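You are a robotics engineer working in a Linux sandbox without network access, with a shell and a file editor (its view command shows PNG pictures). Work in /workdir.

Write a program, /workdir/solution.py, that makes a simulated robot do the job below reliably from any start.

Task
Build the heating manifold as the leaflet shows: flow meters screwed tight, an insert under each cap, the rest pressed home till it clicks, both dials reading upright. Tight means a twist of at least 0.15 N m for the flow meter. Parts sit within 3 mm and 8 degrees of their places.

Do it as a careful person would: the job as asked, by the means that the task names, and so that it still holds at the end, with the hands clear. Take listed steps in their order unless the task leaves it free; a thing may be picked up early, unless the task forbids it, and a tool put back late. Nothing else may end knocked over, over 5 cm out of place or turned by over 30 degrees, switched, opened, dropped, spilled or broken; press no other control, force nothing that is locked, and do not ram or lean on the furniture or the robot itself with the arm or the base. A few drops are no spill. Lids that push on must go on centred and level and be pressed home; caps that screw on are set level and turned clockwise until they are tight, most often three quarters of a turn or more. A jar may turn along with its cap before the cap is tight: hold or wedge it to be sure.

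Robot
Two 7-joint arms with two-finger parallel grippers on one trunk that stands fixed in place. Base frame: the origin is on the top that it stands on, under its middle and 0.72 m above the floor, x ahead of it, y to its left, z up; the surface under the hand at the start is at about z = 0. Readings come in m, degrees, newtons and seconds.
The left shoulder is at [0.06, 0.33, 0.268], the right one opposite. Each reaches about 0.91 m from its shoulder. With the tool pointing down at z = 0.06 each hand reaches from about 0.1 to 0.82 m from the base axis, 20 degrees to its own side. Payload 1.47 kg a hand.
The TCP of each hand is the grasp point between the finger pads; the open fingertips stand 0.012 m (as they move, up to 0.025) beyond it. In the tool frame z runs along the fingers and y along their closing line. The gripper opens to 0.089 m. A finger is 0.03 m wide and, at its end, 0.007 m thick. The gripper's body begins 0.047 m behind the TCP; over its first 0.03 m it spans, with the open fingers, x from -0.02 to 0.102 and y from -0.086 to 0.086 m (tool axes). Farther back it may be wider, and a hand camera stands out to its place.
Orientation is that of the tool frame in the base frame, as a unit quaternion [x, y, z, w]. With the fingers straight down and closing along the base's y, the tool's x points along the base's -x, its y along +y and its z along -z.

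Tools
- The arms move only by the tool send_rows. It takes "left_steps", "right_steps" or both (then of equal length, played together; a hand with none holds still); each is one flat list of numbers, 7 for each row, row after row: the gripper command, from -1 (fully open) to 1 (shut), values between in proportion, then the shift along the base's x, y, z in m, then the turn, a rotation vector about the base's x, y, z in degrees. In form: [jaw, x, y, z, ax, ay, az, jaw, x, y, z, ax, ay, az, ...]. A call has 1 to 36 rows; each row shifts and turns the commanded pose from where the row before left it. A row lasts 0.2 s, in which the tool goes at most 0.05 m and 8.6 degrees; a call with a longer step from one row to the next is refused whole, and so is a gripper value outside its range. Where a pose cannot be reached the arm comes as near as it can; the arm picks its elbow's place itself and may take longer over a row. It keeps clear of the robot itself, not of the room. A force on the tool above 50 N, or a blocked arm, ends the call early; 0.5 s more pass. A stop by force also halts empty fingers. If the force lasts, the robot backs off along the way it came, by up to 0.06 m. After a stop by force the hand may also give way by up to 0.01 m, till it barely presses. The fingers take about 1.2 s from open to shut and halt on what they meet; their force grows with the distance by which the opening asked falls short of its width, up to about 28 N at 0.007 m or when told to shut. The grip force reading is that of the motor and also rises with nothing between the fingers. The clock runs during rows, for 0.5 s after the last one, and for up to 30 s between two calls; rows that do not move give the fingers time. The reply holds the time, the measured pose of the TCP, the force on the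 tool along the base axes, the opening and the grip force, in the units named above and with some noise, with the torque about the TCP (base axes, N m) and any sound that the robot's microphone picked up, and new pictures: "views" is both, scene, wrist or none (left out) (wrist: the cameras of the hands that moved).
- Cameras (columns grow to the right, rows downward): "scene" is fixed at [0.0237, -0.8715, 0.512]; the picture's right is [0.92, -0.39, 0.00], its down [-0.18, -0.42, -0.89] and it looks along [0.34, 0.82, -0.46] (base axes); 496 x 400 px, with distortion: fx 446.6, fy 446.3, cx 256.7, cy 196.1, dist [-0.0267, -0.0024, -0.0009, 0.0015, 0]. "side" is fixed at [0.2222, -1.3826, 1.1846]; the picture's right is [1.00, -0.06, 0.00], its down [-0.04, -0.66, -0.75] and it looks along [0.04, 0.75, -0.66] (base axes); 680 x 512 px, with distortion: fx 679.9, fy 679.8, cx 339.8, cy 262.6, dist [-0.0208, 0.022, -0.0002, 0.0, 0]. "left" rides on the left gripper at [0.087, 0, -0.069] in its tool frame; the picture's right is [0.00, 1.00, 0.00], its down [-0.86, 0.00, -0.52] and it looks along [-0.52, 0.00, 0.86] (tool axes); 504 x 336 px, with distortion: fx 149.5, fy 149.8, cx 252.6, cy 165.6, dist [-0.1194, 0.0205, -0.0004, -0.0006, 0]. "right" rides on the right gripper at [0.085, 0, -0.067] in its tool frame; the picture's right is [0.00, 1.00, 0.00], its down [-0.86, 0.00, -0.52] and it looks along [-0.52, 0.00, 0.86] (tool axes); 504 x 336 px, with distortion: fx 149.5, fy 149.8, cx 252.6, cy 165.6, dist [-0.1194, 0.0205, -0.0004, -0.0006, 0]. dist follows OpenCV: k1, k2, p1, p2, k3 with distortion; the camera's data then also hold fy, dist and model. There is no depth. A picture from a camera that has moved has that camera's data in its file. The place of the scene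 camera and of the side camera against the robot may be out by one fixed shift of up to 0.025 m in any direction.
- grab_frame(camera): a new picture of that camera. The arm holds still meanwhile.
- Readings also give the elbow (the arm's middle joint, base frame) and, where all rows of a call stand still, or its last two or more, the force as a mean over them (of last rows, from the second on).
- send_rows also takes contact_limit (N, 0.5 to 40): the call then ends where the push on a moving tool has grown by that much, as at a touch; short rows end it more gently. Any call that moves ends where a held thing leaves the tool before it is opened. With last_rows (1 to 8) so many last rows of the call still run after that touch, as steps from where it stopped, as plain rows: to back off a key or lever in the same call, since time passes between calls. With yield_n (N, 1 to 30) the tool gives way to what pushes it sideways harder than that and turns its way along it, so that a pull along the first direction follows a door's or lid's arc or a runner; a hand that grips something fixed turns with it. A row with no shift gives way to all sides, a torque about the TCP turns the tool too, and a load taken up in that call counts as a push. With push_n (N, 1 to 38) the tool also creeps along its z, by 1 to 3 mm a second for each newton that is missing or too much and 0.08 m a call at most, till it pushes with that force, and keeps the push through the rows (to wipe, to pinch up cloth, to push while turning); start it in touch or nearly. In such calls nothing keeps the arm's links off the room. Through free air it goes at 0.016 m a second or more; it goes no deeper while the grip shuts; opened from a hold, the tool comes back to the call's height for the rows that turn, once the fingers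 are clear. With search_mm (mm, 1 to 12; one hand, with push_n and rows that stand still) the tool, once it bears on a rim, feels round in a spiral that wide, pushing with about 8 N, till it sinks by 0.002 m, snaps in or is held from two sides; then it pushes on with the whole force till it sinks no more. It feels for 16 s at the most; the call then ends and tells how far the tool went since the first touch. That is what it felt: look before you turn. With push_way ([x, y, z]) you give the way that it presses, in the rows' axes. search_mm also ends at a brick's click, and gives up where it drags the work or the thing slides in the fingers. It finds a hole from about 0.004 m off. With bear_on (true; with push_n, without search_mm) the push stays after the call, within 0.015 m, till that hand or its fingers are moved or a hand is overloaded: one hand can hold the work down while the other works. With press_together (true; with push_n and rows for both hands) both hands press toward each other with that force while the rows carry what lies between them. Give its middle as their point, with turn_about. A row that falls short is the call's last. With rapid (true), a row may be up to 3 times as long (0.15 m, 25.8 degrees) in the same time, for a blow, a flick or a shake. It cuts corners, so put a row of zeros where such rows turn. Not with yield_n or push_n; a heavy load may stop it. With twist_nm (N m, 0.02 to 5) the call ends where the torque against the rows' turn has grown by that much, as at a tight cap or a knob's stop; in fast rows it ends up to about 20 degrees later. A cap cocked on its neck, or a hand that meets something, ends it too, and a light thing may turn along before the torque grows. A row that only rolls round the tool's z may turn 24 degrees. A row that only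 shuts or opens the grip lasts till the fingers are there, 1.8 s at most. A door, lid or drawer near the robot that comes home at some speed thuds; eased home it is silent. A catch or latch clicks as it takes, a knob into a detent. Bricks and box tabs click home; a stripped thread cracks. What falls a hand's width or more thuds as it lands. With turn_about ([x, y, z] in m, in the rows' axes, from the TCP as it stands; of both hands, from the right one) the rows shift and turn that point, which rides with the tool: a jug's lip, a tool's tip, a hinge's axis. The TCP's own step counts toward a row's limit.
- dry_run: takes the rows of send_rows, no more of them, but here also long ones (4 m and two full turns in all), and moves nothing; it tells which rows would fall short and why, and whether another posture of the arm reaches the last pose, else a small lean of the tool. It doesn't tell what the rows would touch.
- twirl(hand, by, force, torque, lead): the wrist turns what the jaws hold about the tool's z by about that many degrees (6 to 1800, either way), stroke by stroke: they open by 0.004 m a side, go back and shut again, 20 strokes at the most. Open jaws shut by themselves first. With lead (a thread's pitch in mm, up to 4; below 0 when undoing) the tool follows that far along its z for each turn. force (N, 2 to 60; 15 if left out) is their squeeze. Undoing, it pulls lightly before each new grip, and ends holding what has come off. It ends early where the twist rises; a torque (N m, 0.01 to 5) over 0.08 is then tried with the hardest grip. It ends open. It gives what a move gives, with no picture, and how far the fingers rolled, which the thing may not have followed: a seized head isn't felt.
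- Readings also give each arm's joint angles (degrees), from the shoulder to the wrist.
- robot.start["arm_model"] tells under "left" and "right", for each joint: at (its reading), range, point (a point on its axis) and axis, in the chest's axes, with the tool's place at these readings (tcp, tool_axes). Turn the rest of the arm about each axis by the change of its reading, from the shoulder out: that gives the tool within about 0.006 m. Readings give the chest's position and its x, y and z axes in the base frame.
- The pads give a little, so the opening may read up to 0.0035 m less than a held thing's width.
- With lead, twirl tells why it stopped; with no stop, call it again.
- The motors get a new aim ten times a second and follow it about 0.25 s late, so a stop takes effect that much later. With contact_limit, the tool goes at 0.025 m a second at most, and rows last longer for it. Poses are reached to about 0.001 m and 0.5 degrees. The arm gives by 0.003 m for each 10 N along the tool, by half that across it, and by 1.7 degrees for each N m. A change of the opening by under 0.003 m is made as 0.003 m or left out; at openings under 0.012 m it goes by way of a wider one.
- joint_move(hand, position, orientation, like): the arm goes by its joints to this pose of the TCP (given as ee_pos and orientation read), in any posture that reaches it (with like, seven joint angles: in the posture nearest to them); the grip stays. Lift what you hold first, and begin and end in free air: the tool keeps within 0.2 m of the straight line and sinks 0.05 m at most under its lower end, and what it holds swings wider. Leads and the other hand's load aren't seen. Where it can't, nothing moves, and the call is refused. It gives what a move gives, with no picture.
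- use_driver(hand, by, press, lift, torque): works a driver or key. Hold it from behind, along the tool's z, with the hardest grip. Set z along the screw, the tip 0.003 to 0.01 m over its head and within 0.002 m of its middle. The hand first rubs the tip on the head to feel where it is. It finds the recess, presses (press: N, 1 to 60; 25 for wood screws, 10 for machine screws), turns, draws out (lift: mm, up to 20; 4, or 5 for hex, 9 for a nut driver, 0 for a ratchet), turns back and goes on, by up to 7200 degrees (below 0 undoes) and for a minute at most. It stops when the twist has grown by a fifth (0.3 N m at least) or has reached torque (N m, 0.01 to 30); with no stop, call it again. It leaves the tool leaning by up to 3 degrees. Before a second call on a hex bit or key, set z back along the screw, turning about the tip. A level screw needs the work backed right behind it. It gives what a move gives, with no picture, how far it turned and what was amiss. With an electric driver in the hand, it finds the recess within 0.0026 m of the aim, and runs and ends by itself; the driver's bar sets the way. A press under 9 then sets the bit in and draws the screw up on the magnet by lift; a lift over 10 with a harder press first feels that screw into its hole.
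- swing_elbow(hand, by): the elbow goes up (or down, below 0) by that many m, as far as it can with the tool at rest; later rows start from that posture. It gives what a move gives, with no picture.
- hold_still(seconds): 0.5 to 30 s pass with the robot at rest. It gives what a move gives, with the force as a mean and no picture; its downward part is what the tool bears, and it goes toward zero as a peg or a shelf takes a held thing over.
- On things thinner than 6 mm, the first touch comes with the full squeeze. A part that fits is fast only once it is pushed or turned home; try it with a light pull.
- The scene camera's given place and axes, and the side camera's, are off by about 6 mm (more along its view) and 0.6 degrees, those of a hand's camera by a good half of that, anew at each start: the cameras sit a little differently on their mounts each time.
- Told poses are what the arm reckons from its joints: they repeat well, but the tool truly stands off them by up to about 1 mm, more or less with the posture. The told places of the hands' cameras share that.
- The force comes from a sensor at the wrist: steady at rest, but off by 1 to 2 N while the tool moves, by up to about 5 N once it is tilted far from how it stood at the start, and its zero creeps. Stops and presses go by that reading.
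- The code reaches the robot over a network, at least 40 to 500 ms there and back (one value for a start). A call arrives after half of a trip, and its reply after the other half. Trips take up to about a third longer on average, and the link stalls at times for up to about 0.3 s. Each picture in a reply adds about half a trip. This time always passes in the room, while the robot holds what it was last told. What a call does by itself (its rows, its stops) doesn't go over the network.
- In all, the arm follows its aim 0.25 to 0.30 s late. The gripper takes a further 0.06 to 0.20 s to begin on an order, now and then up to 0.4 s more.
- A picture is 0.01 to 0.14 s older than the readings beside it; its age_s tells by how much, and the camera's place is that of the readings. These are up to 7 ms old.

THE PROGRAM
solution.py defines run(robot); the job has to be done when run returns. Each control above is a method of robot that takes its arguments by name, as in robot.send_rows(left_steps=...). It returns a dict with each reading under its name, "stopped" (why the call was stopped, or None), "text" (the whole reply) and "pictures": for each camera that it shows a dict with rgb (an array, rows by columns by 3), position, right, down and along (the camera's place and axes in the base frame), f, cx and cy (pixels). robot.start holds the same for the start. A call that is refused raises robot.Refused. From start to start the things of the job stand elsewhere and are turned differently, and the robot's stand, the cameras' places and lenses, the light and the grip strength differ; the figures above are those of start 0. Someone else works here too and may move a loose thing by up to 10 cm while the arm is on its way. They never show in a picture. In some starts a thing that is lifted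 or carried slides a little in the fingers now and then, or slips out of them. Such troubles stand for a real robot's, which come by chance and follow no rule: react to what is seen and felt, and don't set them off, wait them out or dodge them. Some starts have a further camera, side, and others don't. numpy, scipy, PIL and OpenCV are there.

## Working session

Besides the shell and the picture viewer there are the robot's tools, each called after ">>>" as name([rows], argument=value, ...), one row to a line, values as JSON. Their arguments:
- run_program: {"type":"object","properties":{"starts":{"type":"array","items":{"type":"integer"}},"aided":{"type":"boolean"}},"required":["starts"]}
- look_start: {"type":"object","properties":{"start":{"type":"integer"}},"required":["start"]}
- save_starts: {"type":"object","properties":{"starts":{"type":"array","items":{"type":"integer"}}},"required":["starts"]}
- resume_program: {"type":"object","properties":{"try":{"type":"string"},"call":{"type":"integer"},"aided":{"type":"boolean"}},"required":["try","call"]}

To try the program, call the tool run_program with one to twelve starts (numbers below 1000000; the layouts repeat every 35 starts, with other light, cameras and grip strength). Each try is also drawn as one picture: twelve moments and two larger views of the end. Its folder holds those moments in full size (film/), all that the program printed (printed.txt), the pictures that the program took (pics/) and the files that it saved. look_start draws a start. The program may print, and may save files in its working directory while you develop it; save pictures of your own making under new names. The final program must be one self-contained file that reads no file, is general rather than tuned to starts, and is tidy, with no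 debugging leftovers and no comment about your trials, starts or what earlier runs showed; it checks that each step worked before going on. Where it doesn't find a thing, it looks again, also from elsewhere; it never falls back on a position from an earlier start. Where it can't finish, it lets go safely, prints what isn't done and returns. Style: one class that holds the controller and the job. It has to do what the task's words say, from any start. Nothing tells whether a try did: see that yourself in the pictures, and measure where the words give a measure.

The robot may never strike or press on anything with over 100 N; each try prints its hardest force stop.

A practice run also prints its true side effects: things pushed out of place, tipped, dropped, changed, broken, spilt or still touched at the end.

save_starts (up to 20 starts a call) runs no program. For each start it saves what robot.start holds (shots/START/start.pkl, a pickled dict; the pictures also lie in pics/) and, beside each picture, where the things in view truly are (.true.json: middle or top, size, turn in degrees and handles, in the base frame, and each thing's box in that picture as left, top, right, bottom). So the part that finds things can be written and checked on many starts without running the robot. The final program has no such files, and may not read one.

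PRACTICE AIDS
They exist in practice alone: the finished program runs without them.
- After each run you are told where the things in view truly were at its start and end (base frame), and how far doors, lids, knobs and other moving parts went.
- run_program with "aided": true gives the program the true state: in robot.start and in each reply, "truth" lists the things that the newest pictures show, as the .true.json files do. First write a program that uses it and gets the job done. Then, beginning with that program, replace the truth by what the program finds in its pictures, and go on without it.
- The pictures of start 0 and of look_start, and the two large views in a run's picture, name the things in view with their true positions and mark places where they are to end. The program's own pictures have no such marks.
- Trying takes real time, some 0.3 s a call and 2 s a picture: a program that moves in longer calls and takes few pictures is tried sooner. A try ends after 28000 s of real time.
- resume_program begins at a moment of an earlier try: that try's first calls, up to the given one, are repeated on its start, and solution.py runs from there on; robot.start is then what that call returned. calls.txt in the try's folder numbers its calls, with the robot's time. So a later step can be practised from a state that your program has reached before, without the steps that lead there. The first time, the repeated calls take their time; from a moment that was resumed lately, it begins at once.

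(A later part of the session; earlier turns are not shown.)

```bash
cd /workdir/src; cat e_find.py e_stray.py
```

```text
    # ---------------------------------------------------------------- finding the parts

    @staticmethod
    def colour_maps(view):
        """For each colour, how surely each free pixel has it."""
        red, green, blue = cv2.split(view.rgb)
        level = view.rgb.max(2) + 5
        hue = {colour: view.rgb @ np.float32(TINT[colour]) / level for colour in ('red', 'blue', 'gilt')}
        maps = {'red': np.minimum(hue['red'] / 0.15 + 0.2, (blue / (green + 5) - 0.65) / 0.1),
                'blue': (hue['blue'] - 0.12) / 0.2,
                'gilt': np.minimum((hue['gilt'] - 0.17) / 0.12, (red - 0.95 * green) / level / 0.05),
                'white': 1.4 - 10 * np.ptp(view.rgb, axis=2) / level,
                'wood': np.minimum((red - 1.08 * green) / level / 0.05, (green - 1.06 * blue) / level / 0.05)}
        return {colour: np.clip(value, 0, 1) * view.free for colour, value in maps.items()}

    @staticmethod
    def ring_mean(image, inner, outer):
        """The mean of a map of the bench over a ring around each of its cells."""
        span = int(outer / CELL) + 1
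        radius = np.hypot(*np.mgrid[-span:span + 1, -span:span + 1]) * CELL
        kernel = ((radius >= inner) & (radius <= outer)).astype(np.float32)
        return cv2.filter2D(image, -1, kernel / kernel.sum())

    def note_blocks(self, view, wood, window):
        """Brings the map of the wooden blocks up to date: wood shows both at their top's height and at their foot's."""
        planes = [self.plane(self.cells_x, self.cells_y[window], z) for z in (0, BLOCK_TOP)]
        bench, cells = self.bench_mask(view), self.wood[:, window]
        cells[np.min([self.sample(view, wood, plane) for plane in planes], axis=0) > 0.5] = 1
        cells[np.max([self.sample(view, bench, plane) for plane in planes], axis=0) > 0.5] = 0
        solid = cv2.morphologyEx(self.wood, cv2.MORPH_OPEN, np.ones((3, 3), np.uint8))
        solid = cv2.morphologyEx(solid, cv2.MORPH_CLOSE, np.ones((7, 7), np.uint8))
        self.blocks = []
        for contour in cv2.findContours(solid, cv2.RETR_EXTERNAL, cv2.CHAIN_APPROX_SIMPLE)[0]:
            (i, j), (a, b), yaw = cv2.minAreaRect(np.ascontiguousarray(contour[:, 0, ::-1]))
            if min(a, b) * CELL > 0.04 and cv2.contourArea(contour) * CELL ** 2 > 0.002:
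                self.blocks.append((self.cells_x[0] + i * CELL, self.cells_y[0] + j * CELL, yaw,
                                    (a + 2) * CELL / 2, (b + 2) * CELL / 2, 0, BLOCK_TOP))

    def on_block(self, point, within):
        return bool(self.blocks) and self.column_gaps(np.array(self.blocks), point[None] * (1, 1, 0)).min() < within

    def guesses(self, view, maps, xs, ys):
        """Places where a part may stand, from the colours at the height of its top."""
        def level(colour, z):
            return self.sample(view, maps[colour], self.plane(xs, ys, z))

        mean = self.ring_mean
        gilt, vent, face = level('gilt', 0.033), level('white', 0.058), level('white', 0.04)
        scores = {('cap', 'blue'): mean(level('blue', 0.016), 0, 0.019),
                  ('flow meter', 'red'): mean(level('red', 0.041), 0, 0.015),
                  ('valve insert', None): 1.5 * (mean(gilt, 0, 0.011) - mean(gilt, 0.016, 0.022)),
                  ('air vent', None): mean(vent, 0, 0.016) - 0.5 * mean(vent, 0.022, 0.028)}
        for colour in ('red', 'blue'):
            scores['handle', colour] = 2 * mean(level(colour, 0.012), 0, 0.016)
            scores['thermometer', colour] = np.minimum(mean(face, 0, 0.017), 8 * mean(level(colour, 0.038), 0.016, 0.023))
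        for (kind, colour), score in scores.items():
            score = cv2.GaussianBlur(score, (0, 0), 1.5)
            peaks = np.argwhere((score > 0.25) & (score == cv2.dilate(score, np.ones((13, 13), np.uint8))))
            for i, j in peaks[np.argsort(-score[tuple(peaks.T)])][:12]:
                yaw = 0
                if kind == 'handle':
                    around = np.arange(-0.03, 0.0301, CELL)
                    patch = self.sample(view, maps[colour], self.plane(xs[i] + around, ys[j] + around, 0.014))
                    moments = cv2.moments(patch * (np.hypot(around, around[:, None]) < 0.03))
                    yaw = -np.degrees(np.arctan2(2 * moments['mu11'], moments['mu20'] - moments['mu02'])) / 2
                yield kind, colour, self.pose(xs[i], ys[j], KINDS[kind].rest, yaw)

    def cover(self, without=None):
        """The columns that may hide something from a camera."""
        columns = BASES + self.columns(self.steel_shape() + self.brass_shape(), self.manifold)
        for part in self.parts:
            if part.fitted and part is not without:
                columns += self.columns(part.shape, part.pose)
        return np.array(columns)

    def measure(self, view, kind, colour, guess, cover, expected=False):
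        """Fits a part that stands near a guessed pose; None where its outline isn't there."""
        shape = self.shape(kind, colour)
        spread = (0.004, 0.004, 8.0 if kind == 'handle' else 0.0)
        numbers, share, count = self.fit([view], shape, lambda n: guess @ self.pose(n[0], n[1], 0, n[2]), spread, cover)
        pose = guess @ self.pose(numbers[0], numbers[1], 0, numbers[2])
        if share < (0.56 if count > 45 else 0.66) - 0.13 * expected or count < 16 or np.hypot(*numbers[:2]) > 0.012:
            return None
        distance = np.linalg.norm(pose[:3, 3] - view.position)
        if kind == 'thermometer' and distance < 0.24:
            pose = pose @ self.pose(yaw=self.dial_turn(view, pose))
        return Record(kind=kind, colour=colour, shape=shape, pose=pose, tilt=0, fitted=False, astray=False, share=share,
                      count=count, view=view, distance=distance, failures=[])

    def dial_turn(self, view, pose):
        """How far a dial's face is turned from the given pose, by the marks on it; zero where they don't show."""
        cell, half = 0.0005, 40
        around = np.arange(-half, half + 1) * cell
        grey = self.sample(view, view.rgb.mean(2), self.apply(pose, self.plane(around, around, 0.034)))
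        face = (np.hypot(around, around[:, None]) < 0.0145).astype(np.float32)
        paper = cv2.GaussianBlur(grey * face, (0, 0), 5) / (cv2.GaussianBlur(face, (0, 0), 5) + 1e-6)
        ink = cv2.GaussianBlur(face * (1 - grey / (paper + 1)), (0, 0), 1.5)
        angle, radius, darkness = DIAL_MARKS.T
        turns = np.arange(-180.0, 180.0)
        marks = (self.turn(2, turns[:, None] + angle)[..., :2, 0] * radius[:, None] / cell + half).astype(np.float32)
        score = np.max([cv2.remap(ink, marks[..., 1] + j, marks[..., 0] + i, cv2.INTER_LINEAR) @ darkness
                        for i, j in product(range(-4, 5), repeat=2)], axis=0)
        best = turns[score.argmax()]
        rival = score[np.abs((turns - best + 180) % 360 - 180) > 25].max()
        self.log('marks', best, score.max(), rival / score.max())  #D
        return best if score.max() > 0.3 and rival < 0.92 * score.max() else 0.0

    def find_parts(self, view):
        """The loose parts that a view shows."""
        window = np.abs(self.cells_y - view.tool[1, 3]) < 0.28
        window = slice(window.argmax(), window.argmax() + window.sum())
        maps, cover = self.colour_maps(view), self.cover()
        self.note_blocks(view, maps['wood'], window)
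        found = [self.measure(view, part.kind, part.colour, part.pose, cover, True) for part in self.loose()
                 if np.linalg.norm(part.pose[:3, 3] - view.position) < 0.35]
        known = [part.pose[:2, 3] for part in found if part and part.share > 0.8]
        for kind, colour, guess in self.guesses(view, maps, self.cells_x, self.cells_y[window]):
            foot = guess[None, :3, 3] * (1, 1, 0)
            if self.on_block(foot[0], 0.002) != (KINDS[kind].rest > 0) \
                    or any(np.linalg.norm(foot[0, :2] - place) < 0.02 for place in known):
                continue
            if self.leaflet_gaps(foot)[0] > -0.015 and self.column_gaps(cover, foot + 0.04 * UP).min() > 0.002:
                found.append(self.measure(view, kind, colour, guess, cover))
        parts = []
        for part in sorted(filter(None, found), key=lambda part: -part.share * np.sqrt(part.count)):
            if all(np.linalg.norm(part.pose[:2, 3] - other.pose[:2, 3]) > 0.022 for other in parts):
                parts.append(part)
        return parts

    def loose(self, job=None):
        """The parts that lie ready, or only those for one job."""
        return [part for part in self.parts if not (part.fitted or part.astray or part is self.held)
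                and (job is None or (part.kind, part.colour) == (job.kind, job.colour))]

    def shown(self, view, part, cover):
        """The share of a part that nothing hides from a view."""
        return self.in_sight(view, self.part_balls(part, part.pose)[:, :3], cover).mean()

    def notice(self, view):
        """Brings the list of loose parts up to date with a view."""
        self.note_bench(view)
        found, cover = self.find_parts(view), self.cover()
        for stray in (part for part in self.parts if part.astray):
            found = [new for new in found if np.linalg.norm(new.pose[:2, 3] - stray.pose[:2, 3]) > 0.04]
        for part in self.loose():
            match = next((new for new in found if np.linalg.norm(new.pose[:2, 3] - part.pose[:2, 3]) < 0.015), None)
            if match:
                found = [new for new in found if new is not match]
                moved = np.linalg.norm(match.pose[:2, 3] - part.pose[:2, 3]) > 0.006
                if moved or match.distance < max(part.distance, 0.24):
                    vars(part).update(vars(match), failures=part.failures)
            elif np.linalg.norm(part.pose[:3, 3] - view.position) < 0.3 \
                    and self.shown(view, part, cover) > 0.9:
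                self.log('gone', part.kind, part.colour, part.pose[:3, 3])  #D
                self.forget(part)
        for part in found:  #D
            self.log('new', part.kind, part.colour, part.pose[:3, 3], round(part.share, 2), part.count)  #D
        self.parts += found

    def forget(self, part):
        self.parts = [other for other in self.parts if other is not part]

    # ---------------------------------------------------------------- finding a fallen part

    def paint(self, view, pieces):
        """The hue that these pieces, each with its pose, give each pixel of a view."""
        canvas, origin = np.zeros_like(view.free), self.camera(view)[0]
        placed = [(HUES[piece.colour], self.apply(pose, piece.points)) for piece, pose in pieces]
        for hue, points in sorted(placed, key=lambda piece: -np.linalg.norm(piece[1].mean(0) - origin)):
            cv2.fillConvexPoly(canvas, cv2.convexHull(self.project(view, points).round().astype(np.int32)), hue)
        return canvas

    def known_pieces(self):
        """All that is known to stand on the bench, piece by piece, with the poses."""
        stripes = [self.box(colour, (x + side, x + side), (-0.12, 0.12), (0.04, 0.052))
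                   for colour, x in (('red', BAR), ('blue', -BAR)) for side in (-0.017, 0.017)]
        feet = [self.disc('grey', radius + 0.008, 0, min(top, 0.1), x, y) for x, y, *_, radius, top in BASES + TRUNK]
        things = [(part.shape, part.pose) for part in self.parts]
        things += [(self.steel_shape() + self.brass_shape() + stripes, self.manifold), (feet, np.eye(4))]
        if self.leaflet is not None:
            sheet = self.box('white', (0, 0.01), LEAFLET_HALF * np.linspace(-1, 1, 9), np.linspace(0, LEAFLET_HEIGHT, 7))
            things.append(([sheet], self.leaflet @ self.pose(pitch=LEAFLET_LEAN)))
        return [(piece, pose) for shape, pose in things for piece in shape]

    def note_evidence(self, view, shape):
        """Rates for each hue how far a pixel speaks for a stray part or against it; what is known counts as nothing."""
        maps, level, light = self.colour_maps(view), view.rgb.max(2) + 5, view.rgb @ np.float32((0.3, 0.6, 0.1))
        green = np.clip(((view.rgb[..., 1] - view.rgb[..., 0]) / level - 0.025) / 0.04, 0, 1 - maps['blue'])
        ground = np.maximum(green, maps['wood'] * (1 - maps['gilt']))
        ground_light = cv2.GaussianBlur(light * ground, (0, 0), 15) / (cv2.GaussianBlur(ground, (0, 0), 15) + 1e-6)
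        shade = np.clip((0.6 - light / (ground_light + 1)) / 0.2, 0, 1)
        grey = 1 - np.max([ground, shade, maps['red'], maps['blue'], maps['gilt']], axis=0)
        hues = np.array([0 * light, maps['red'], maps['blue'], maps['gilt'], grey, self.dips(level) * (1 - ground)])
        known, own = self.known_pieces(), HUES[shape[0].colour]
        view.open = view.free * (self.paint(view, known) == 0)
        view.evidence = (hues - (1 - hues) * np.maximum(ground, 0.5 * view.open)) * view.free
        for hue in range(1, HUES['black']):
            alike = self.paint(view, [(piece, pose) for piece, pose in known if hue in (HUES[piece.colour], HUES['grey'])])
            view.evidence[hue] = np.minimum(view.evidence[hue], cv2.dilate(alike, np.ones((7, 7), np.uint8)) == 0)
        # A hollow is darker than the part all round it. It weighs most, for it alone tells which way up a part is.
        hollow = 3 * np.minimum(view.evidence[HUES['black']], self.dips(level, view.evidence[own] > 0.9))
        view.evidence[0], view.evidence[HUES['black']] = 0, hollow
        view.patches = view.evidence[own].clip(0)
        view.evidence[own] -= hollow.clip(0, 2) * (own != HUES['grey'])

    @staticmethod
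    def dips(level, mask=1):
        """How surely each pixel is darker than those of the mask that enclose it."""
        rim = cv2.morphologyEx(level * mask, cv2.MORPH_CLOSE, cv2.getStructuringElement(cv2.MORPH_ELLIPSE, (35, 35)))
        return np.clip((0.8 - level / (rim + 1)) / 0.2, 0, 1)

    def likeness(self, views, shape, pose):
        """How many pixels speak for a part in this pose, less those against it; and how many could."""
        score = area = 0
        for view in views:
            canvas = self.paint(view, [(piece, pose) for piece in shape])
            x, y, width, height = cv2.boundingRect(canvas)
            window = np.s_[..., max(y - 4, 0):y + height + 4, max(x - 4, 0):x + width + 4]
            hues, evidence = canvas[window], view.evidence[window]
            around = (cv2.dilate(hues, np.ones((7, 7), np.uint8)) > 0) & (hues == 0)
            score += np.take_along_axis(evidence, hues[None], 0).sum()
            score -= view.patches[window][around].sum()
            area += np.where(view.open[window], 1, 0.3)[hues > 0].sum()
        return score, area

    def lying(self, shape, x, y, z, yaw, tilt):
        """The pose of a part with the middle of its main piece at a point."""
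        return self.pose(x, y, z, yaw, tilt) @ self.pose(*-shape[0].points.mean(0))

    def lying_height(self, shape, tilt):
        """How high the middle of a part's main piece is above what it lies on."""
        return -min(self.apply(self.lying(shape, 0, 0, 0, 0, tilt), piece.points)[:, 2].min() for piece in shape)

    def stray_spots(self, views, middle, reach, heights, least=0.06):
        """The places at which the views show a patch of a part's main colour that nothing explains, the likeliest first."""
        around = np.arange(-reach, reach, CELL)
        grid = np.array([self.plane(middle[0] + around, middle[1] + around, z) for z in heights])
        scores = np.zeros(grid.shape[:3])
        for view, (level, plane) in product(views, enumerate(grid)):
            patches = self.sample(view, view.patches, plane)
            scores[level] += cv2.GaussianBlur(patches, (0, 0), 5) - 2 * self.ring_mean(patches, 0.032, 0.044) - plane[0, 0, 2]
        for _ in range(3):
            spot = grid.reshape(-1, 3)[scores.argmax()]
            if scores.max() > least and self.leaflet_gaps(spot[None])[0] > 0:
                self.best = scores.max()  #D
                yield spot
            scores[np.linalg.norm(grid[..., :2] - spot[:2], axis=3) < 0.04] = 0

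    def fit_stray(self, views, kind, colour, spot):
        """How a part lies whose main piece is near a spot; None where the views don't bear that out."""
        shape, steepest = self.shape(kind, colour), max(KINDS[kind].tilts) + 25

        def rated(numbers):
            numbers = *numbers[:4], np.clip(numbers[4], -steepest, steepest)
            return self.likeness(views, shape, self.lying(shape, *numbers))[0], *numbers

        def improved(best, spread):
            for shrink in np.linspace(1, 0.1, 100):
                best = max(best, rated(best[1:] + shrink * self.dice.normal(0, spread) * (self.dice.random(5) < 0.6)))
            return best

        def fitted(point, tilts, spread):
            for _ in range(2):
                turns = [rated((*point, yaw, tilt)) for yaw in ALL_ROUND for tilt in tilts]
                rival = max(turn for turn in turns if np.cos(np.radians(turn[4] - max(turns)[4])) < 0.4)
                best = max(improved(turn, spread) for turn in (max(turns), rival))
                point = best[1:4]
            return best

        rests = [(tilt, 0) for tilt in KINDS[kind].tilts]
        if spot[2] > KINDS[kind].seat:
            rests += [(0, KINDS[kind].seat + KINDS[kind].catch)]
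        elif self.on_block(spot, 0.01):
            rests += [(tilt, BLOCK_TOP) for tilt in KINDS[kind].tilts] + [(0, KINDS[kind].rest)]
        fits = [fitted((*spot[:2], support + self.lying_height(shape, tilt)), [tilt], (0.004, 0.004, 0, 15, 0))
                for tilt, support in rests]
        plain = odd = max(fits)
        if self.column_gaps(self.room(self.active).columns, spot[None] * (1, 1, 0)).min() < 0.03:  # it may lean on something
            spread = (0.003, 0.003, 0.004, 12, 12)
            odd = max(improved(plain, spread), fitted(spot, range(0, steepest, 30), spread))
        score, *middle, yaw, tilt = odd if odd[0] > 1.15 * plain[0] else plain
        tilt = (tilt + 180) % 360 - 180
        pose = self.lying(shape, *middle, yaw + 180 * (tilt < 0), abs(tilt))
        share = score / max(self.likeness(views, shape, pose)[1], 1)
        self.log('stray', kind, np.array(plain[1:4]), np.array(plain[4:]), round(float(plain[0])), np.array(odd[1:4]), np.array(odd[4:]), round(float(odd[0])), float(share))  #D
        self.info = (plain, odd, sorted(fits), share)  #D
        if share < 0.3:
            return None
        return Record(kind=kind, colour=colour, shape=shape, pose=pose, tilt=abs(tilt) if abs(tilt) > 6 else 0, fitted=False,
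                      astray=True, view=None, distance=1)

    def examine(self, kind, colour, spot, views):
        """Looks at a spot from close by and from two sides; gives the fallen part that lies there, if any."""
        close = []
        for height in (0.125, 0.125, 0.17, 0.17, 0.21, 0.21):
            if len(close) < 2:
                close += filter(None, [self.view_of(spot, height, close)])
        for view in close:
            self.note_evidence(view, self.shape(kind, colour))
        views = views + close
        for middle in self.stray_spots(views, spot, 0.06, np.arange(0.01, 0.11, 0.008)):
            return self.fit_stray(views, kind, colour, middle) if len(views) > 1 else None
        return None

    def find_stray(self, kind, colour, spot):
        """Looks for a fallen part, from a spot on outwards."""
        places = self.plane((0.2, 0.42), np.arange(-0.7, min(self.left_edge, 0.8), 0.2), 0).reshape(-1, 3)
        views, examined = [], []
        for place in [spot, spot, *sorted(places, key=lambda place: np.linalg.norm(place - spot))]:
            view = self.view_of(place, 0.2, views[-1:])
            if view is None:
                continue
            views.append(view)
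            self.note_evidence(view, self.shape(kind, colour))
            least = 0.06 if len(views) == 2 else 0.18
            for patch in self.stray_spots([view], view.tool[:3, 3], 0.25, [0.02], least):
                if any(np.linalg.norm(patch - old) < 0.04 for old in examined):
                    continue
                self.log('patch', patch, float(self.best))  #D
                examined.append(patch)
                part = self.examine(kind, colour, patch, [view])
                if part:
                    return part
        return None
```

```bash
cd /workdir/src; sed -n 1,300p f_job.py
```

```text
    # ---------------------------------------------------------------- planning grasps

    def grasp(self, grip, yaw, lean=0, offset=0.0):
        """The tool's pose on an upright part, with the part's axis this far along the fingers' width."""
        pose, tip = self.pose(yaw=yaw, pitch=180 + lean), self.fingertip(grip.width)
        pose[:3, 3] = -pose[:3, :3] @ (offset, 0, tip - 0.006)
        corners = self.apply(pose, [(-FINGER_HALF, 0, tip), (FINGER_HALF, 0, tip)])
        return self.shifted(pose, UP * (grip.tip - corners[:, 2].min()))

    def styles(self, grips):
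        """The ways to lean and shift these grips so that the fingers still cover enough of the part, the plainest first."""
        styles = []
        for grip in grips:
            for lean, offset in product(range(-grip.lean, grip.lean + 1, 15), grip.offsets):
                edge = self.apply(self.grasp(grip, 0, lean, offset), (offset, 0, self.fingertip(grip.width)))
                if grip.top - edge[2] > 0.0042:
                    price = 1.5 * abs(lean) + 4000 * (abs(offset) - abs(grip.offsets[0])) + 20 * grips.index(grip)
                    styles.append(Record(grip=grip, lean=lean, offset=offset, price=price))
        return sorted(styles, key=lambda style: style.price)

    def station(self, hand, pose, width, room, load, least_lift):
        """How an arm gets straight down to a pose from free air above it, and at what cost; None where it can't."""
        tool = self.tool_balls(width)
        placed = self.moved_balls(pose, tool)
        shaft = [placed[FINGER_BALLS:] + (0, 0, lift, 0.008) for lift in np.arange(0.04, 0.21 - pose[2, 3], 0.04)]
        gaps = self.gaps(room, np.concatenate([placed] + shaft)).min(0)
        if gaps.min() < 0.0005:
            return None
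        crowding = ((np.maximum(0.008 - gaps, 0) / 0.001) ** 2).sum()
        hover = self.free_above(pose, np.r_[tool, load], room, least_lift)
        joints, cost = self.postures(hand, pose)
        options = []
        for flipped in (False, True):
            family = np.flatnonzero((np.abs(joints[:, 4]) > 90) == flipped)
            if not len(family):
                continue
            best = family[cost[family].argmin()]
            above = self.posture_near(hand, hover, joints[best])
            if above is None or np.abs(above - joints[best]).max() > 45:
                continue
            balls = self.arm_balls(hand, [joints[best], above])
            gap = min(self.gaps(room, balls[:, :12], False).min(), self.gaps(room, balls[:, 12:]).min())
            if gap > 0.008:
                effort = cost[best] + 1000 * max(0.03 - gap, 0) + 0.3 * np.abs(above - joints[best]).max()
                options.append(Record(hand=hand, pose=pose, hover=hover, joints=above, width=width, cost=crowding + effort))
        return min(options, key=lambda option: option.cost, default=None)

    def free_above(self, pose, balls, room, least_lift):
        """The lowest pose straight above this one at which the gripper is well clear of everything."""
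        for lift in np.arange(least_lift, 0.13, 0.01):
            if self.gaps(room, self.moved_balls(self.shifted(pose, lift * UP), balls), False)[:, :-3].min() > 0.012:
                break
        return self.shifted(pose, lift * UP)

    def place_options(self, hand, job, part, hold, grip):
        """The stations at which a hand that holds a part like this can seat it."""
        room, turns = self.room(hand, part), job.turns or np.array(ALL_ROUND) - self.yaw(job.seat @ np.linalg.inv(hold))
        poses = [job.seat @ self.pose(yaw=turn, pitch=job.tilt) @ np.linalg.inv(hold) for turn in turns]
        stations = [self.station(hand, pose, grip.width + 0.009, room, self.part_balls(part, hold), job.travel + 0.02)
                    for pose in poses]
        return [self.burden(station, job.failures) for station in stations if station]

    def burden(self, station, failures):
        """Makes a station dearer for each like one that has failed."""
        for hand, pose in failures:
            if hand == station.hand:
                station.cost += 15 + 60 * (pose[:3, 2] @ station.pose[:3, 2] > 0.99) * (pose[:3, 0] @ station.pose[:3, 0] > 0.5) \
                    + 300 * self.alike(pose, station.pose, 0.02, 10)
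        return station

    def pick_options(self, hand, part, style):
        """The stations at which a hand can take a part in this style."""
        room = self.room(hand, part)
        stand = part.pose if part.kind == 'handle' else self.pose(*part.pose[:3, 3])
        for yaw in style.grip.yaws:
            pose = stand @ self.grasp(style.grip, yaw, style.lean, style.offset)
            for spare, price in ((0.012, 0), (0.007, 60)):
                station = self.station(hand, pose, style.grip.width + spare, room, np.zeros((0, 4)), 0.055)
                if station:
                    there = self.alike(self.tool(hand), station.hover, 0.015, 8)
                    station.cost += style.price + price + 25 * (hand != self.active) + 15 * (not there) \
                        + 0.05 * np.linalg.norm(station.joints - self.joints(hand))
                    yield Record(**vars(self.burden(station, part.failures)), part=part, grip=style.grip, there=there)
                    break

    def plan_pick(self, job, parts):
        """The best grasp on one of these parts, among those that can also seat it."""
        best = None
        for style in self.styles([GRIPS[job.kind]] + BLADE_GRIPS * (job.kind == 'handle' and not job.fitting)):
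            if best and style.price > best.cost - 25:
                break
            for hand in MIRROR:
                places = None
                for part in parts:
                    if np.linalg.norm(part.pose[:2, 3] - SHOULDER[:2] * (1, MIRROR[hand])) > 0.72 + 0.004 * abs(style.lean):
                        continue
                    for plan in self.pick_options(hand, part, style):
                        if best and plan.cost > best.cost:
                            continue
                        if places is None or job.kind in KEYED:
                            places = self.place_options(hand, job, part, np.linalg.inv(plan.pose) @ part.pose, style.grip)
                        plan.cost += min((place.cost + 0.05 * np.linalg.norm(place.joints - plan.joints)
                                          for place in places), default=np.inf)
                        if plan.cost < (best.cost if best else np.inf):
                            best = plan
                            best.style = (style.grip.width, round(self.yaw(plan.pose)), style.lean, style.offset)  #D
        return best

    def rescue_grasps(self, part, job):
        """The ways to hold a fallen part that keep the gripper off the bench, both here and at a job's tilt."""
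        height = self.lying_height(part.shape, part.tilt)
        now, then = self.lying(part.shape, 0, 0, height, 0, part.tilt), self.pose(z=job.seat[2, 3], pitch=job.tilt)
        points = self.apply(now, np.concatenate([piece.points for piece in part.shape]))
        tilting, grasps = abs(job.tilt - part.tilt) > 1, []
        for yaw in (0, 180) if tilting or self.stands_round(part) else ALL_ROUND:
            across = points @ self.turn(2, yaw)[:, 1]
            grip = Record(width=np.ptp(across))
            closed = grip.width if yaw % 180 == 0 else GRIPS[part.kind].width
            balls, skew = self.tool_balls(closed), abs((yaw + 90) % 180 - 90)
            for lean, offset, depth in product(range(-75, 76, 15), (*OFFSETS, -0.014, 0.014), (0.008, 0.004, 0.001)):
                hold = self.pose(offset, -across.min() - grip.width / 2, self.fingertip(closed) - depth) \
                    @ np.linalg.inv(self.pose(0, 0, height, yaw, 180 + lean)) @ now
                tools = [pose @ np.linalg.inv(hold) for pose in (now, then)]
                gaps = np.array([(self.apply(tool, balls[:, :3])[:, 2] - balls[:, 3]).min() for tool in tools])
                if gaps.min() > 0.0008:
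                    price = 150 * sum(1 + tool[2, 2] for tool in tools) + 3000 * abs(offset) - 7000 * depth \
                        + 8000 * np.maximum(0.004 - gaps, 0).sum() + min(skew, 45)
                    grasps.append(Record(grip=grip, hold=hold, price=price, style=(yaw, lean, offset, depth)))
        return sorted(grasps, key=lambda grasp: grasp.price)

    @staticmethod
    def stands_round(part):
        """Whether a part looks the same from all sides."""
        return part.tilt % 180 == 0 and part.kind != 'handle'

    def plan_rescue(self, part, jobs):
        """The best grasp on a fallen part with which one of these like jobs can lay it down."""
        middle, plans = self.apply(part.pose, part.shape[0].points.mean(0)), []
        headings = range(0, 360, 30) if self.stands_round(part) else [self.yaw(part.pose)]
        rooms = {hand: self.room(hand, part) for hand in MIRROR}
        for grasp, hand in product(self.rescue_grasps(part, jobs[0]), MIRROR):
            if len(plans) >= 8:
                break
            poses = [self.lying(part.shape, *middle, yaw, part.tilt) @ np.linalg.inv(grasp.hold) for yaw in headings]
            picks = [self.station(hand, pose, grasp.grip.width + 0.01, rooms[hand], np.zeros((0, 4)), 0.055) for pose in poses]
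            pick = min((self.burden(pick, part.failures) for pick in picks if pick), key=lambda pick: pick.cost, default=None)
            for job in jobs if pick else []:
                places = self.place_options(hand, job, part, grasp.hold, grasp.grip)
                if places:
                    pick.cost += grasp.price + min(place.cost for place in places)
                    plans.append(Record(**vars(pick), **vars(grasp), part=part, job=job))
                    break
        return min(plans, key=lambda plan: plan.cost, default=None)

    def plan_next_rescue(self, part):
        """The plan that lays a fallen part on a free spot as upright as one grip allows."""
        # A part without a stem rights itself from a tilt near one in which it can lie.
        slants = (0,) if KINDS[part.kind].rest else (0, 25, 45)
        tilts = [rest + slant for rest in KINDS[part.kind].tilts if rest < part.tilt - 20 for slant in slants[:2 + rest // 90]]
        return next(filter(None, (self.plan_rescue(part, list(self.free_spots(part, tilt))) for tilt in tilts + [part.tilt])), None)

    def way_out(self, hand, part):
        """The sideways shift after which a gripped part rises clear of the manifold."""
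        columns = np.array(self.columns(self.steel_shape(), self.manifold))
        outline = self.apply(part.pose, np.concatenate([piece.points for piece in part.shape])) + 0.009 * UP
        room, tool = self.room(hand, part), self.moved_balls(self.tool(hand), self.tool_balls(self.opening(hand)))
        best, least = np.zeros(3), min(self.gaps(room, tool).min(), 0.002) - 0.0005
        for distance in np.arange(0.002, 0.03, 0.002):
            gap = self.column_gaps(columns, outline + best).min()
            if gap > (0.002 if KINDS[part.kind].rest else 0.007):
                break
            for shift in distance * self.turn(2, ALL_ROUND)[:, :, 0]:
                wider = self.column_gaps(columns, outline + shift).min()
                if wider > gap and self.gaps(room, tool + (*shift[:2], 0.002, 0)).min() > least:
                    best, gap = shift, wider
        return best

    # ---------------------------------------------------------------- the job

    def locate(self, overviews):
        """Takes close views of the manifold that these views show; tells whether both cameras could be calibrated on it."""
        for view in overviews:
            self.note_bench(view)
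        self.manifold, views = self.spot_manifold(overviews), []
        if self.manifold is None:
            return False
        for hand in MIRROR:
            own = []
            for y, height in ((-0.22, 0.2), (-0.05, 0.135), (0.05, 0.15), (0.22, 0.2)):
                own += filter(None, [self.look_at(hand, self.apply(self.manifold, (0, y, 0)), height, own[-2:])])
            views += own
        for view in views:
            self.note_bench(view)
        if not views or self.calibrate(views) < 0.6:
            self.manifold, self.mount = None, {hand: np.zeros(6) for hand in MIRROR}
            return False
        for view in views:
            self.notice(view)
        return True

    def survey(self):
        """Finds the manifold, from other places too if the first pictures don't show it."""
        for hand in MIRROR:
            self.set_jaws(hand, FULL_OPENING)
        overviews = [self.first_views[hand] for hand in MIRROR]
        for y in (0.15, -0.15, 0.35, -0.35):
            if self.locate(overviews):
                return
            overviews = overviews[-1:] + list(filter(None, [self.look_at('left' if y > 0 else 'right', (0.3, y, 0), 0.33)]))
        raise RuntimeError('the manifold was not found')

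    def search(self, job, height=0.2):
        """Looks over the bench until all the parts that this job and its like still need are found."""
        needed = sum(not other.done for other in self.jobs if (other.kind, other.colour) == (job.kind, job.colour))
        side = 1 if job.kind in ('flow meter', 'valve insert') else -1
        for x, y in SEARCH_SPOTS:
            if len(self.loose(job)) >= needed:
                return
            view = self.view_of(self.apply(self.manifold, (x, side * y, 0)), height)
            if view:
                self.notice(view)

    def view_of(self, spot, height, unlike=()):
        """A view of a spot by the hand that gets there best."""
        def awkward(hand):
            reach = np.linalg.norm(spot[:2] - SHOULDER[:2] * (1, MIRROR[hand]))
            return max(reach - 0.6, 0.2 - reach, 0) + 0.02 * (hand != self.active)

        return next(filter(None, (self.look_at(hand, spot, height, unlike) for hand in sorted(MIRROR, key=awkward))), None)

    def holds(self, hand, grip):
        return -0.005 < self.opening(hand) - grip.width < 0.003

    def approach(self, job):
        """Brings a hand above a part for the job and measures the part from there; gives the grasp's plan."""
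        plan = self.plan_pick(job, self.loose(job))
        for _ in range(5):
            if plan is None:
                return None
            hand, part = plan.hand, plan.part
            self.log('plan', hand, part.kind, part.pose[:3, 3], plan.style, round(plan.cost), plan.joints)  #D
            self.take_over(hand)
            self.set_jaws(hand, plan.width)
            if self.travel(hand, plan.joints, plan.hover):
                view = self.take_view(hand)
                self.notice(view)
                self.check(part, 'hover')  #D
                if part.view is view:
                    width, plan = plan.width, self.plan_pick(job, [part])
                    if plan and plan.there and plan.width == width:
                        return plan
                    continue
                if part.failures:
                    self.forget(part)
            part.failures.append((hand, plan.pose))
            plan = self.plan_pick(job, self.loose(job))
        return None

    def still_there(self, hand, part):
        """Looks at a part between the open fingers: whether it is where it was, and if so, where exactly."""
        view, cover = self.take_view(hand), self.cover()
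        seen = self.measure(view, part.kind, part.colour, part.pose, cover, True)
        if seen is None:
            return bool(part.failures) or self.shown(view, part, cover) < 0.6
        self.log('low', (seen.pose - part.pose)[:3, 3] @ view.tool[:3, :3] * 1000, seen.share, seen.count, self.yaw(seen.pose))  #D
        self.check(seen, 'low')  #D
        shift = self.difference(seen.pose, part.pose)[0]
        if np.linalg.norm(shift) > 0.005:
            return False
        part.pose = self.shifted(seen.pose, shift / 2)
        return True

    def fetch(self, job):
        """Picks up a part for the job, and tells whether a hand holds it."""
        plan = self.approach(job)
        if plan and not self.take(plan):
            self.notice(self.take_view(plan.hand))
        return self.held is not None

    def take(self, plan):
        """Goes down from above a part, grips it and raises it into free air; tells whether that worked."""
        hand, part = plan.hand, plan.part
        above = self.shifted(plan.pose, UP * (self.tool(hand)[2, 3] - plan.pose[2, 3]))
        ready = self.glide(hand, [above, plan.pose], 0.005, True, contact_limit=6) and (part.astray or self.still_there(hand, part))
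        part.failures.append((hand, plan.pose))
        if ready:
            self.set_jaws(hand, 0)
            part.grip = Record(width=max(self.opening(hand) + 0.001, 0.008)) if part.astray else plan.grip
            if self.holds(hand, part.grip):
                part.hold = plan.hold if part.astray else np.linalg.inv(self.tool(hand)) @ part.pose
                self.lift(hand, part)
                return True
            self.set_jaws(hand, plan.width)
        self.log('MISSED')  #D
        self.glide(hand, [above], 0.012)
        return False

    def lift(self, hand, part):
        """Raises a gripped part into free air."""
        part.hold[1, 3] *= part.astray
```

```bash
cd /workdir/src; sed -n 301,600p f_job.py; cat y_log.py z_run.py z_slip.py mk.sh
```

```text
        aside = self.shifted(self.tool(hand), self.way_out(hand, part) + 0.002 * UP)
        self.held = part
        self.glide(hand, [aside, self.free_above(aside, self.carried_balls(hand), self.room(hand), 0.04)], 0.012)

    def check_hold(self, hand):
        """Measures how far the part has slid down or tipped between the fingers, and how a dial has turned."""
        part, view = self.held, self.take_view(hand)
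        start, across = view.tool @ part.hold, view.tool[:3, 1]
        pads = view.tool @ self.pose(z=self.fingertip(part.grip.width) - 0.006)

        def pose_of(numbers):
            tipped = pads @ self.pose(pitch=tilt + numbers[2]) @ np.linalg.inv(pads) @ start
            return self.shifted(tipped, numbers[0] * across + numbers[1] * UP)

        self.check(Record(kind=part.kind, pose=start), 'held')  #D
        best = 0.55
        for tilt in (0, -20, 20, -40, 40, -60, 60) if part.kind == 'handle' else (0,):
            spread = (0.001, 0.004, 6.0 * (part.kind == 'handle'))
            numbers, share, count = self.fit([view], part.shape, pose_of, spread, None, (6, 4, 3, 2, 1.5, 1.5))
            self.log('hold', tilt, numbers * (1000, 1000, 1), share, count)  #D
            if share > best:
                turn = self.dial_turn(view, pose_of(numbers)) if part.kind == 'thermometer' else 0
                pose = pose_of((0, min(numbers[1], 0), numbers[2] * (abs(tilt + numbers[2]) > 4)))
                best, part.hold = share, np.linalg.inv(view.tool) @ pose @ self.pose(yaw=turn)
            if best > 0.8:
                break

    def carry(self, hand, job):
        """Brings the held part above its place; gives the station there and the tool's pose with the part seated."""
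        part = self.held
        for _ in range(3):
            options = self.holds(hand, part.grip) and self.place_options(hand, job, part, part.hold, part.grip)
            if not options:
                break
            plan = min(options, key=lambda place: place.cost + 0.05 * np.linalg.norm(place.joints - self.joints(hand)))
            self.log('place', job.kind, job.seat[:3, 3], round(plan.cost), plan.joints)  #D
            job.failures.append((hand, plan.pose))
            if not self.travel(hand, plan.joints, plan.hover) or not self.holds(hand, part.grip):
                continue
            if not part.astray:
                self.check_hold(hand)
            seat = job.seat
            if job.kind not in KEYED or not job.fitting:
                seat = self.pose(*seat[:3, 3], self.yaw(self.tool(hand) @ part.hold), job.tilt)
            home = seat @ np.linalg.inv(part.hold)
            if self.alike(home, plan.pose, 0.02, 8):
                return plan, home
        return None, None

    def feed(self, hand, job, home):
        """Lowers the held part into its place, feeling for the hole where it meets a rim; gives how far short it stops."""
        def short():
            return self.tool(hand)[2, 3] - home[2, 3] - job.catch

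        self.glide(hand, [self.shifted(home, UP * (job.catch - 0.001))], 0.002, contact_limit=4)
        if not job.travel:
            return 0
        if short() > 0.0025:
            self.rows(hand, np.zeros((2, 6)), push_n=10, search_mm=3 + len(job.failures[:4]), push_way=[0, 0, -1])
        return short()

    def press(self, hand, job, idle):
        """Presses the held part ever harder till it clicks, else tries it with a light pull; tells whether it sits."""
        if job.kind not in CLICKING:
            forces = (8,)
        else:
            forces = (12, 18, 24, 30, 36, 36)
        for force in forces:
            if not self.clicked:
                self.bear(hand, force, idle)
        self.log('pressed', self.force(hand) - idle, self.clicked)  #D
        self.bear(hand, 0, idle)
        if self.clicked or job.kind not in CLICKING:
            return True
        self.bear(hand, -6, idle)
        fast = self.force(hand)[2] - idle[2] < -4
        self.log('PULLED', self.force(hand) - idle)  #D
        self.bear(hand, 0, idle)
        return fast

    def seat(self, hand, job, home):
        """Feeds the held part in and presses it home, with a new grip if it sticks half way; tells whether it sits."""
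        grip, idle, self.clicked = self.held.grip, self.force(hand), False
        for last in (False, True):
            short = self.feed(hand, job, home)
            if not self.holds(hand, grip):
                break
            if short <= min(0.5 * (job.travel - job.catch), 0.005) and (not job.fitting or self.press(hand, job, idle)):
                return True
            if last or short + job.catch > job.travel - 0.006:
                break
            self.log('REGRIP', short)  #D
            self.set_jaws(hand, grip.width + 0.009)
            self.glide(hand, [self.shifted(home, UP * (job.catch + np.clip(short, 0, 0.003)))], 0.005, True)
            self.set_jaws(hand, 0)
        return False

    def install(self, job):
        """Carries the held part to its place, seats it and lets go of it; tells whether all that worked."""
        hand, part = self.active, self.held
        plan, home = self.carry(hand, job)
        if plan is None:
            return False
        mouth = self.shifted(home, UP * (job.travel + 0.005))
        self.glide(hand, [self.shifted(mouth, 0.01 * UP), mouth], 0.005, True, contact_limit=6)
        if not (self.holds(hand, part.grip) and self.seat(hand, job, home)):
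            self.log('NOT SEATED', (self.tool(hand) - home)[:3, 3] * 1000)  #D
            self.take_view(hand)  #D
            self.check(Record(kind=part.kind, pose=self.tool(hand) @ part.hold), 'stuck')  #D
            self.glide(hand, [self.shifted(self.tool(hand), UP * (plan.hover[2, 3] - self.tool(hand)[2, 3]))], 0.012)
            return False
        self.log('seated', (self.tool(hand) - home)[:3, 3] * 1000)  #D
        self.set_jaws(hand, plan.width)
        self.held, part.fitted, part.pose = None, job.fitting, home @ part.hold
        job.done = not (job.fitting and job.kind == 'flow meter') or self.tighten(hand, part)
        self.glide(hand, [self.free_above(self.tool(hand), self.carried_balls(hand), self.room(hand), 0.055)])
        seen = self.measure(self.take_view(hand), part.kind, part.colour, part.pose, self.cover(part), True)  #D
        self.log('fitted', seen and ((seen.pose - part.pose)[:3, 3] * 1000, round(seen.share, 2), seen.count, round(self.yaw(seen.pose), 1)))  #D
        self.check(part, 'fitted')  #D
        return True

    def tighten(self, hand, part):
        """Screws in the flow meter between the open fingers, and tells whether it came tight."""
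        stand = self.pose(*part.pose[:3, 3] + KINDS[part.kind].catch * UP)
        self.glide(hand, [stand @ self.grasp(part.grip, self.yaw(self.tool(hand)))], 0.005, True)
        turned, tight = 0, False
        for _ in range(4):
            reply = self.call('twirl', hand=hand, by=1800, torque=TIGHT, lead=THREAD_PITCH)
            self.jaw[hand] = 1 - 2 * self.opening(hand) / FULL_OPENING
            turned += reply.get('fingers rolled', 0)
            tight = 'twist' in str(reply['stopped']) and turned > 0.8 * THREAD_TURN
            if tight or turned > 1.8 * THREAD_TURN:
                break
        self.log('TIGHT' if tight else 'NOT TIGHT', turned)  #D
        return tight

    def laying_job(self, part, pose):
        """A job that only sets a part down in about this pose, on the bench or in the hole of its block."""
        rest = KINDS[part.kind].rest
        travel = BLOCK_TOP - rest if rest and not part.astray and abs(pose[2, 3] - rest) < 0.001 else 0
        return Record(kind=part.kind, colour=part.colour, seat=self.pose(*pose[:3, 3], self.yaw(pose)), tilt=self.pitch(pose),
                      turns=(0, -30, 30) if part.kind == 'handle' or pose[2, 2] < 0.98 else None, travel=travel,
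                      catch=0 if travel else -0.005, failures=[], fitting=False, done=False)

    def free_spots(self, part, tilt=0):
        """Jobs that lay a part on a free piece of the bench, the handiest first."""
        spots = self.plane(np.arange(-0.1, 0.09, 0.02), np.arange(-0.5, 0.5, 0.02), 0).reshape(-1, 3)
        spots = self.apply(self.manifold, spots)
        gaps = self.column_gaps(np.r_[self.room(self.active, part).columns, BASES], spots).min(1)
        gaps = np.min([gaps, self.leaflet_gaps(spots), self.left_edge - spots[:, 1] - 0.05], axis=0)
        merit = np.minimum(gaps, 0.1 if part.astray else 0.07) - 0.1 * np.linalg.norm(spots - part.pose[:3, 3], axis=1)
        # A fallen part may drop the last bit, unless it is to stand on its stem.
        height = self.lying_height(part.shape, tilt) + 0.004 * (part.astray and (tilt > 0 or not KINDS[part.kind].rest))
        for _ in range(3):
            spot = spots[merit.argmax()]
            merit[np.linalg.norm(spots - spot, axis=1) < 0.1] = -1
            yield self.laying_job(part, self.lying(part.shape, *spot[:2], height, 0, tilt))

    def put_down(self):
        """Sets the held part back where it was taken, or else on a free spot."""
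        part = self.held
        self.log('PUT DOWN', part.kind)  #D
        for job in [self.laying_job(part, part.pose), *self.free_spots(part, part.tilt)]:
            if not self.still_held() or self.install(job):
                break
        if self.still_held():
            raise RuntimeError(f'there is no place to put the {part.kind} down')
        self.doubt(part)

    def doubt(self, part):
        """Notes that a part has to be found anew, since it may lie in any way."""
        self.forget(part)
        if self.fallen is None:
            self.fallen = part.pose[:3, 3] * (1, 1, 0)

    def still_held(self):
        """Whether a part is in the hand; where one has slipped out, the spot below the hand is noted."""
        if self.held and not self.holds(self.active, self.held.grip):
            self.log('LOST', self.held.kind)  #D
            self.take_view(self.active)  #D
            self.log('TRUTH', [(t['name'], t['centre'], t['tilt']) for t in self.truth or [] if self.held.kind in t['name']])  #D
            self.forget(self.held)
            self.held, self.fallen = None, self.tool(self.active)[:3, 3] * (1, 1, 0)
        return self.held is not None

    def rescue(self, part):
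        """Lays a fallen part on a free spot, as upright as one grip allows; tells whether there was a grip to try."""
        plan = self.plan_next_rescue(part)
        if plan is None:
            self.log('NO RESCUE')  #D
            return False
        self.log('RESCUE', plan.hand, round(part.tilt), round(plan.job.tilt), plan.style, round(plan.cost), plan.job.seat[:3, 3], plan.joints)  #D
        self.take_over(plan.hand)
        self.set_jaws(plan.hand, plan.width)
        if not self.travel(plan.hand, plan.joints, plan.hover):
            part.failures.append((plan.hand, plan.pose))
        elif self.take(plan) and self.still_held() and not self.install(plan.job):
            self.put_down()
        return True

    def recover(self, job):
        """Finds a job's part that has fallen, and stands it up where it can be taken."""
        failures = []
        for _ in range(8):
            spot, self.fallen = job.seat[:3, 3] * (1, 1, 0) if self.fallen is None else self.fallen, None
            part = self.find_stray(job.kind, job.colour, spot)
            if part is None:
                self.log('NOT FOUND')  #D
                return
            self.check(part, 'FOUND')  #D
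            self.parts.append(part)
            part.failures = failures
            if part.tilt == 0 and self.plan_pick(job, [part]):
                part.astray, part.failures = False, []
                return
            if not self.rescue(part):
                return
            self.doubt(part)

    def room_when_fitted(self, job):
        """The parts as they will stand when a job's turn has come."""
        earlier = self.jobs[:next(i for i, other in enumerate(self.jobs) if other is job)]
        return [part for part in self.loose() if part.kind == job.kind] + [
            Record(kind=other.kind, colour=other.colour, shape=self.shape(other.kind, other.colour), pose=other.seat, fitted=True)
            for other in earlier]

    def make_room(self, job):
        """Lays a job's part aside where the parts fitted before it would hem it in."""
        self.search(job)
        present, self.parts = self.parts, self.room_when_fitted(job)
        plan = self.plan_pick(job, self.loose(job))
        self.parts = present
        cost = plan.cost if plan else np.inf
        if not self.loose(job) or cost < HEMMED_IN:
            return
        for aside in self.free_spots(self.loose(job)[0]):
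            plan = self.plan_pick(aside, self.loose(job))
            self.log('ASIDE', job.colour, cost, plan and plan.cost)  #D
            if plan and plan.cost < min(cost - 30, 2 * HEMMED_IN) and self.carry_out(aside, 3):
                for part in self.loose(job):
                    part.failures.clear()
                return

    def carry_out(self, job, tries=6):
        """Fetches a part and seats it, trying anew after a miss; tells whether it has been set in its place."""
        for attempt in range(tries):
            self.search(job, (0.2, 0.16, 0.26)[attempt % 3])
            if not self.loose(job) and attempt > 0:
                self.recover(job)
                if not self.loose(job):
                    break
            if not self.fetch(job):
                continue
            for _ in range(2):
                if self.still_held() and self.install(job):
                    return True
            if self.still_held():
                self.put_down()
            if self.fallen is not None:
                self.recover(job)
        return False

    def build(self):
        """Does the jobs in the leaflet's order, and then tries once more those that are left."""
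        self.survey()
        for job in self.jobs:
            job.seat = self.manifold @ job.seat
        for job in 2 * self.jobs:
            if job.placed or job.after and not job.after.done:
                continue
            for later in self.jobs:
                if later.kind == 'handle' and not later.placed and (job is later or job is self.jobs[0] or job is self.jobs[12]):
                    self.make_room(later)
            self.log('JOB', job.kind, job.colour)  #D
            job.placed = self.carry_out(job)

    def run(self):
        try:
            self.build()
        except (RuntimeError, self.robot.Refused) as trouble:
            print('Stopped:', trouble)
            if self.held:
                self.put_down()
        if self.active and not self.travel(self.active, PARKED):
            self.glide(self.active, [self.shifted(self.tool(self.active), 0.05 * UP)], contact_limit=6)
        for job in self.jobs:
            if not job.done:
                print('Not done:', job.name)
    def log(self, *words):  #D
        with np.printoptions(precision=4, suppress=True, linewidth=250), open('log.txt', 'a') as f:  #D
            print(self.state.get('clock'), *[w.round(1) if isinstance(w, np.ndarray) and np.abs(w).max() > 1 else round(w, 2) if isinstance(w, float) else w for w in words], file=f)  #D
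  #D
    def debug(self, control, arguments, reply):  #D
        hand = arguments.get('hand') or ('left' if 'left_steps' in arguments else 'right')  #D
        self.calls = getattr(self, 'calls', 0) + 1  #D
        extra = {k: v for k, v in reply.items() if not k.startswith(('left', 'right', 'chest')) and k not in ('text', 'pictures', 'clock', 'truth', 'arm_model') and v is not None}  #D
        off = np.abs(self.joints(hand) - arguments['like']).max().round() if 'like' in arguments else ''  #D
        extra = {k[-22:]: re.sub(r'stopped in row \d+ \(\w+ hand\): |; the commanded pose is now the measured one', '', v) if isinstance(v, str) else v for k, v in extra.items() if not k.startswith('stopped in')}  #D
        control += str(arguments.get('push_n', '')) + 's' * ('search_mm' in arguments)  #D
        self.log('   ', control, hand[0], self.tool(hand)[:3, 3], self.joints(hand).round().astype(int), off, 'F', reply.get(hand + '_wrist_force'), 'w', str(self.opening(hand)), extra or '')  #D
  #D
    def check(self, part, tag):  #D
        same = [t for t in getattr(self, 'truth', None) or [] if part.kind in t['name']]  #D
        if same:  #D
            mid = self.apply(part.pose, (0, 0, same[0]['size'][2] / 2))  #D
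            t = min(same, key=lambda t: np.linalg.norm(t['centre'] - mid))  #D
            self.log('truth', tag, t['name'], 'err', ((mid - t['centre']) * 1000).round(1), 'yaw', round(float(self.yaw(part.pose)) - 90, 1), t['yaw'], 'tilt', t['tilt'])  #D
  #D


def run(robot):
    ManifoldBuilder(robot).run()

def run(robot):
    b=ManifoldBuilder(robot);rng=np.random.default_rng(int(abs(robot.start['pictures']['left']['rgb'].sum())%100000)+SEED)
    chosen={int(rng.choice(g)) for g in ((0,1,2,3),(4,5,6,7),(8,9,10,11),(12,13),(14,15),(16,17))}
    carry=b.carry
    def slipping(hand,job):
        k=[i for i,j in enumerate(b.jobs) if j is job]
        if not k or k[0] not in chosen: return carry(hand,job)
        chosen.remove(k[0]);part=b.held;T=b.tool(hand)
        options=b.place_options(hand,job,part,part.hold,part.grip);H=min(options,key=lambda o:o.cost).hover
        for n in range(12):
            s=rng.uniform(0,1);P=T.copy();P[:3,3]+=s*(H[:3,3]-T[:3,3]);P[2,3]+=0.01*n
            P[:3,:3]=Rotation.from_rotvec(rng.normal(0,4,3),degrees=True).as_matrix()@P[:3,:3]
            q=b.posture_near(hand,P,b.joints(hand))
            if q is not None and b.clearance(hand,q,b.room(hand),b.carried_balls(hand))[0]>0.01 and b.travel(hand,q,P): break
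        b.log('SLIP',job.kind,job.colour,round(s,2),b.tool(hand)[:3,3])
        b.set_jaws(hand,part.grip.width+0.006);b.call('hold_still',seconds=2);b.set_jaws(hand,0)
        return None,None
    b.carry=slipping;b.run()
SEED=1
cd /workdir/src; cat a_head.py b_arm.py c_see.py d_fit.py e_find.py e_stray.py f_job.py y_log.py ${1:-z_run.py} > ../solution.py
```

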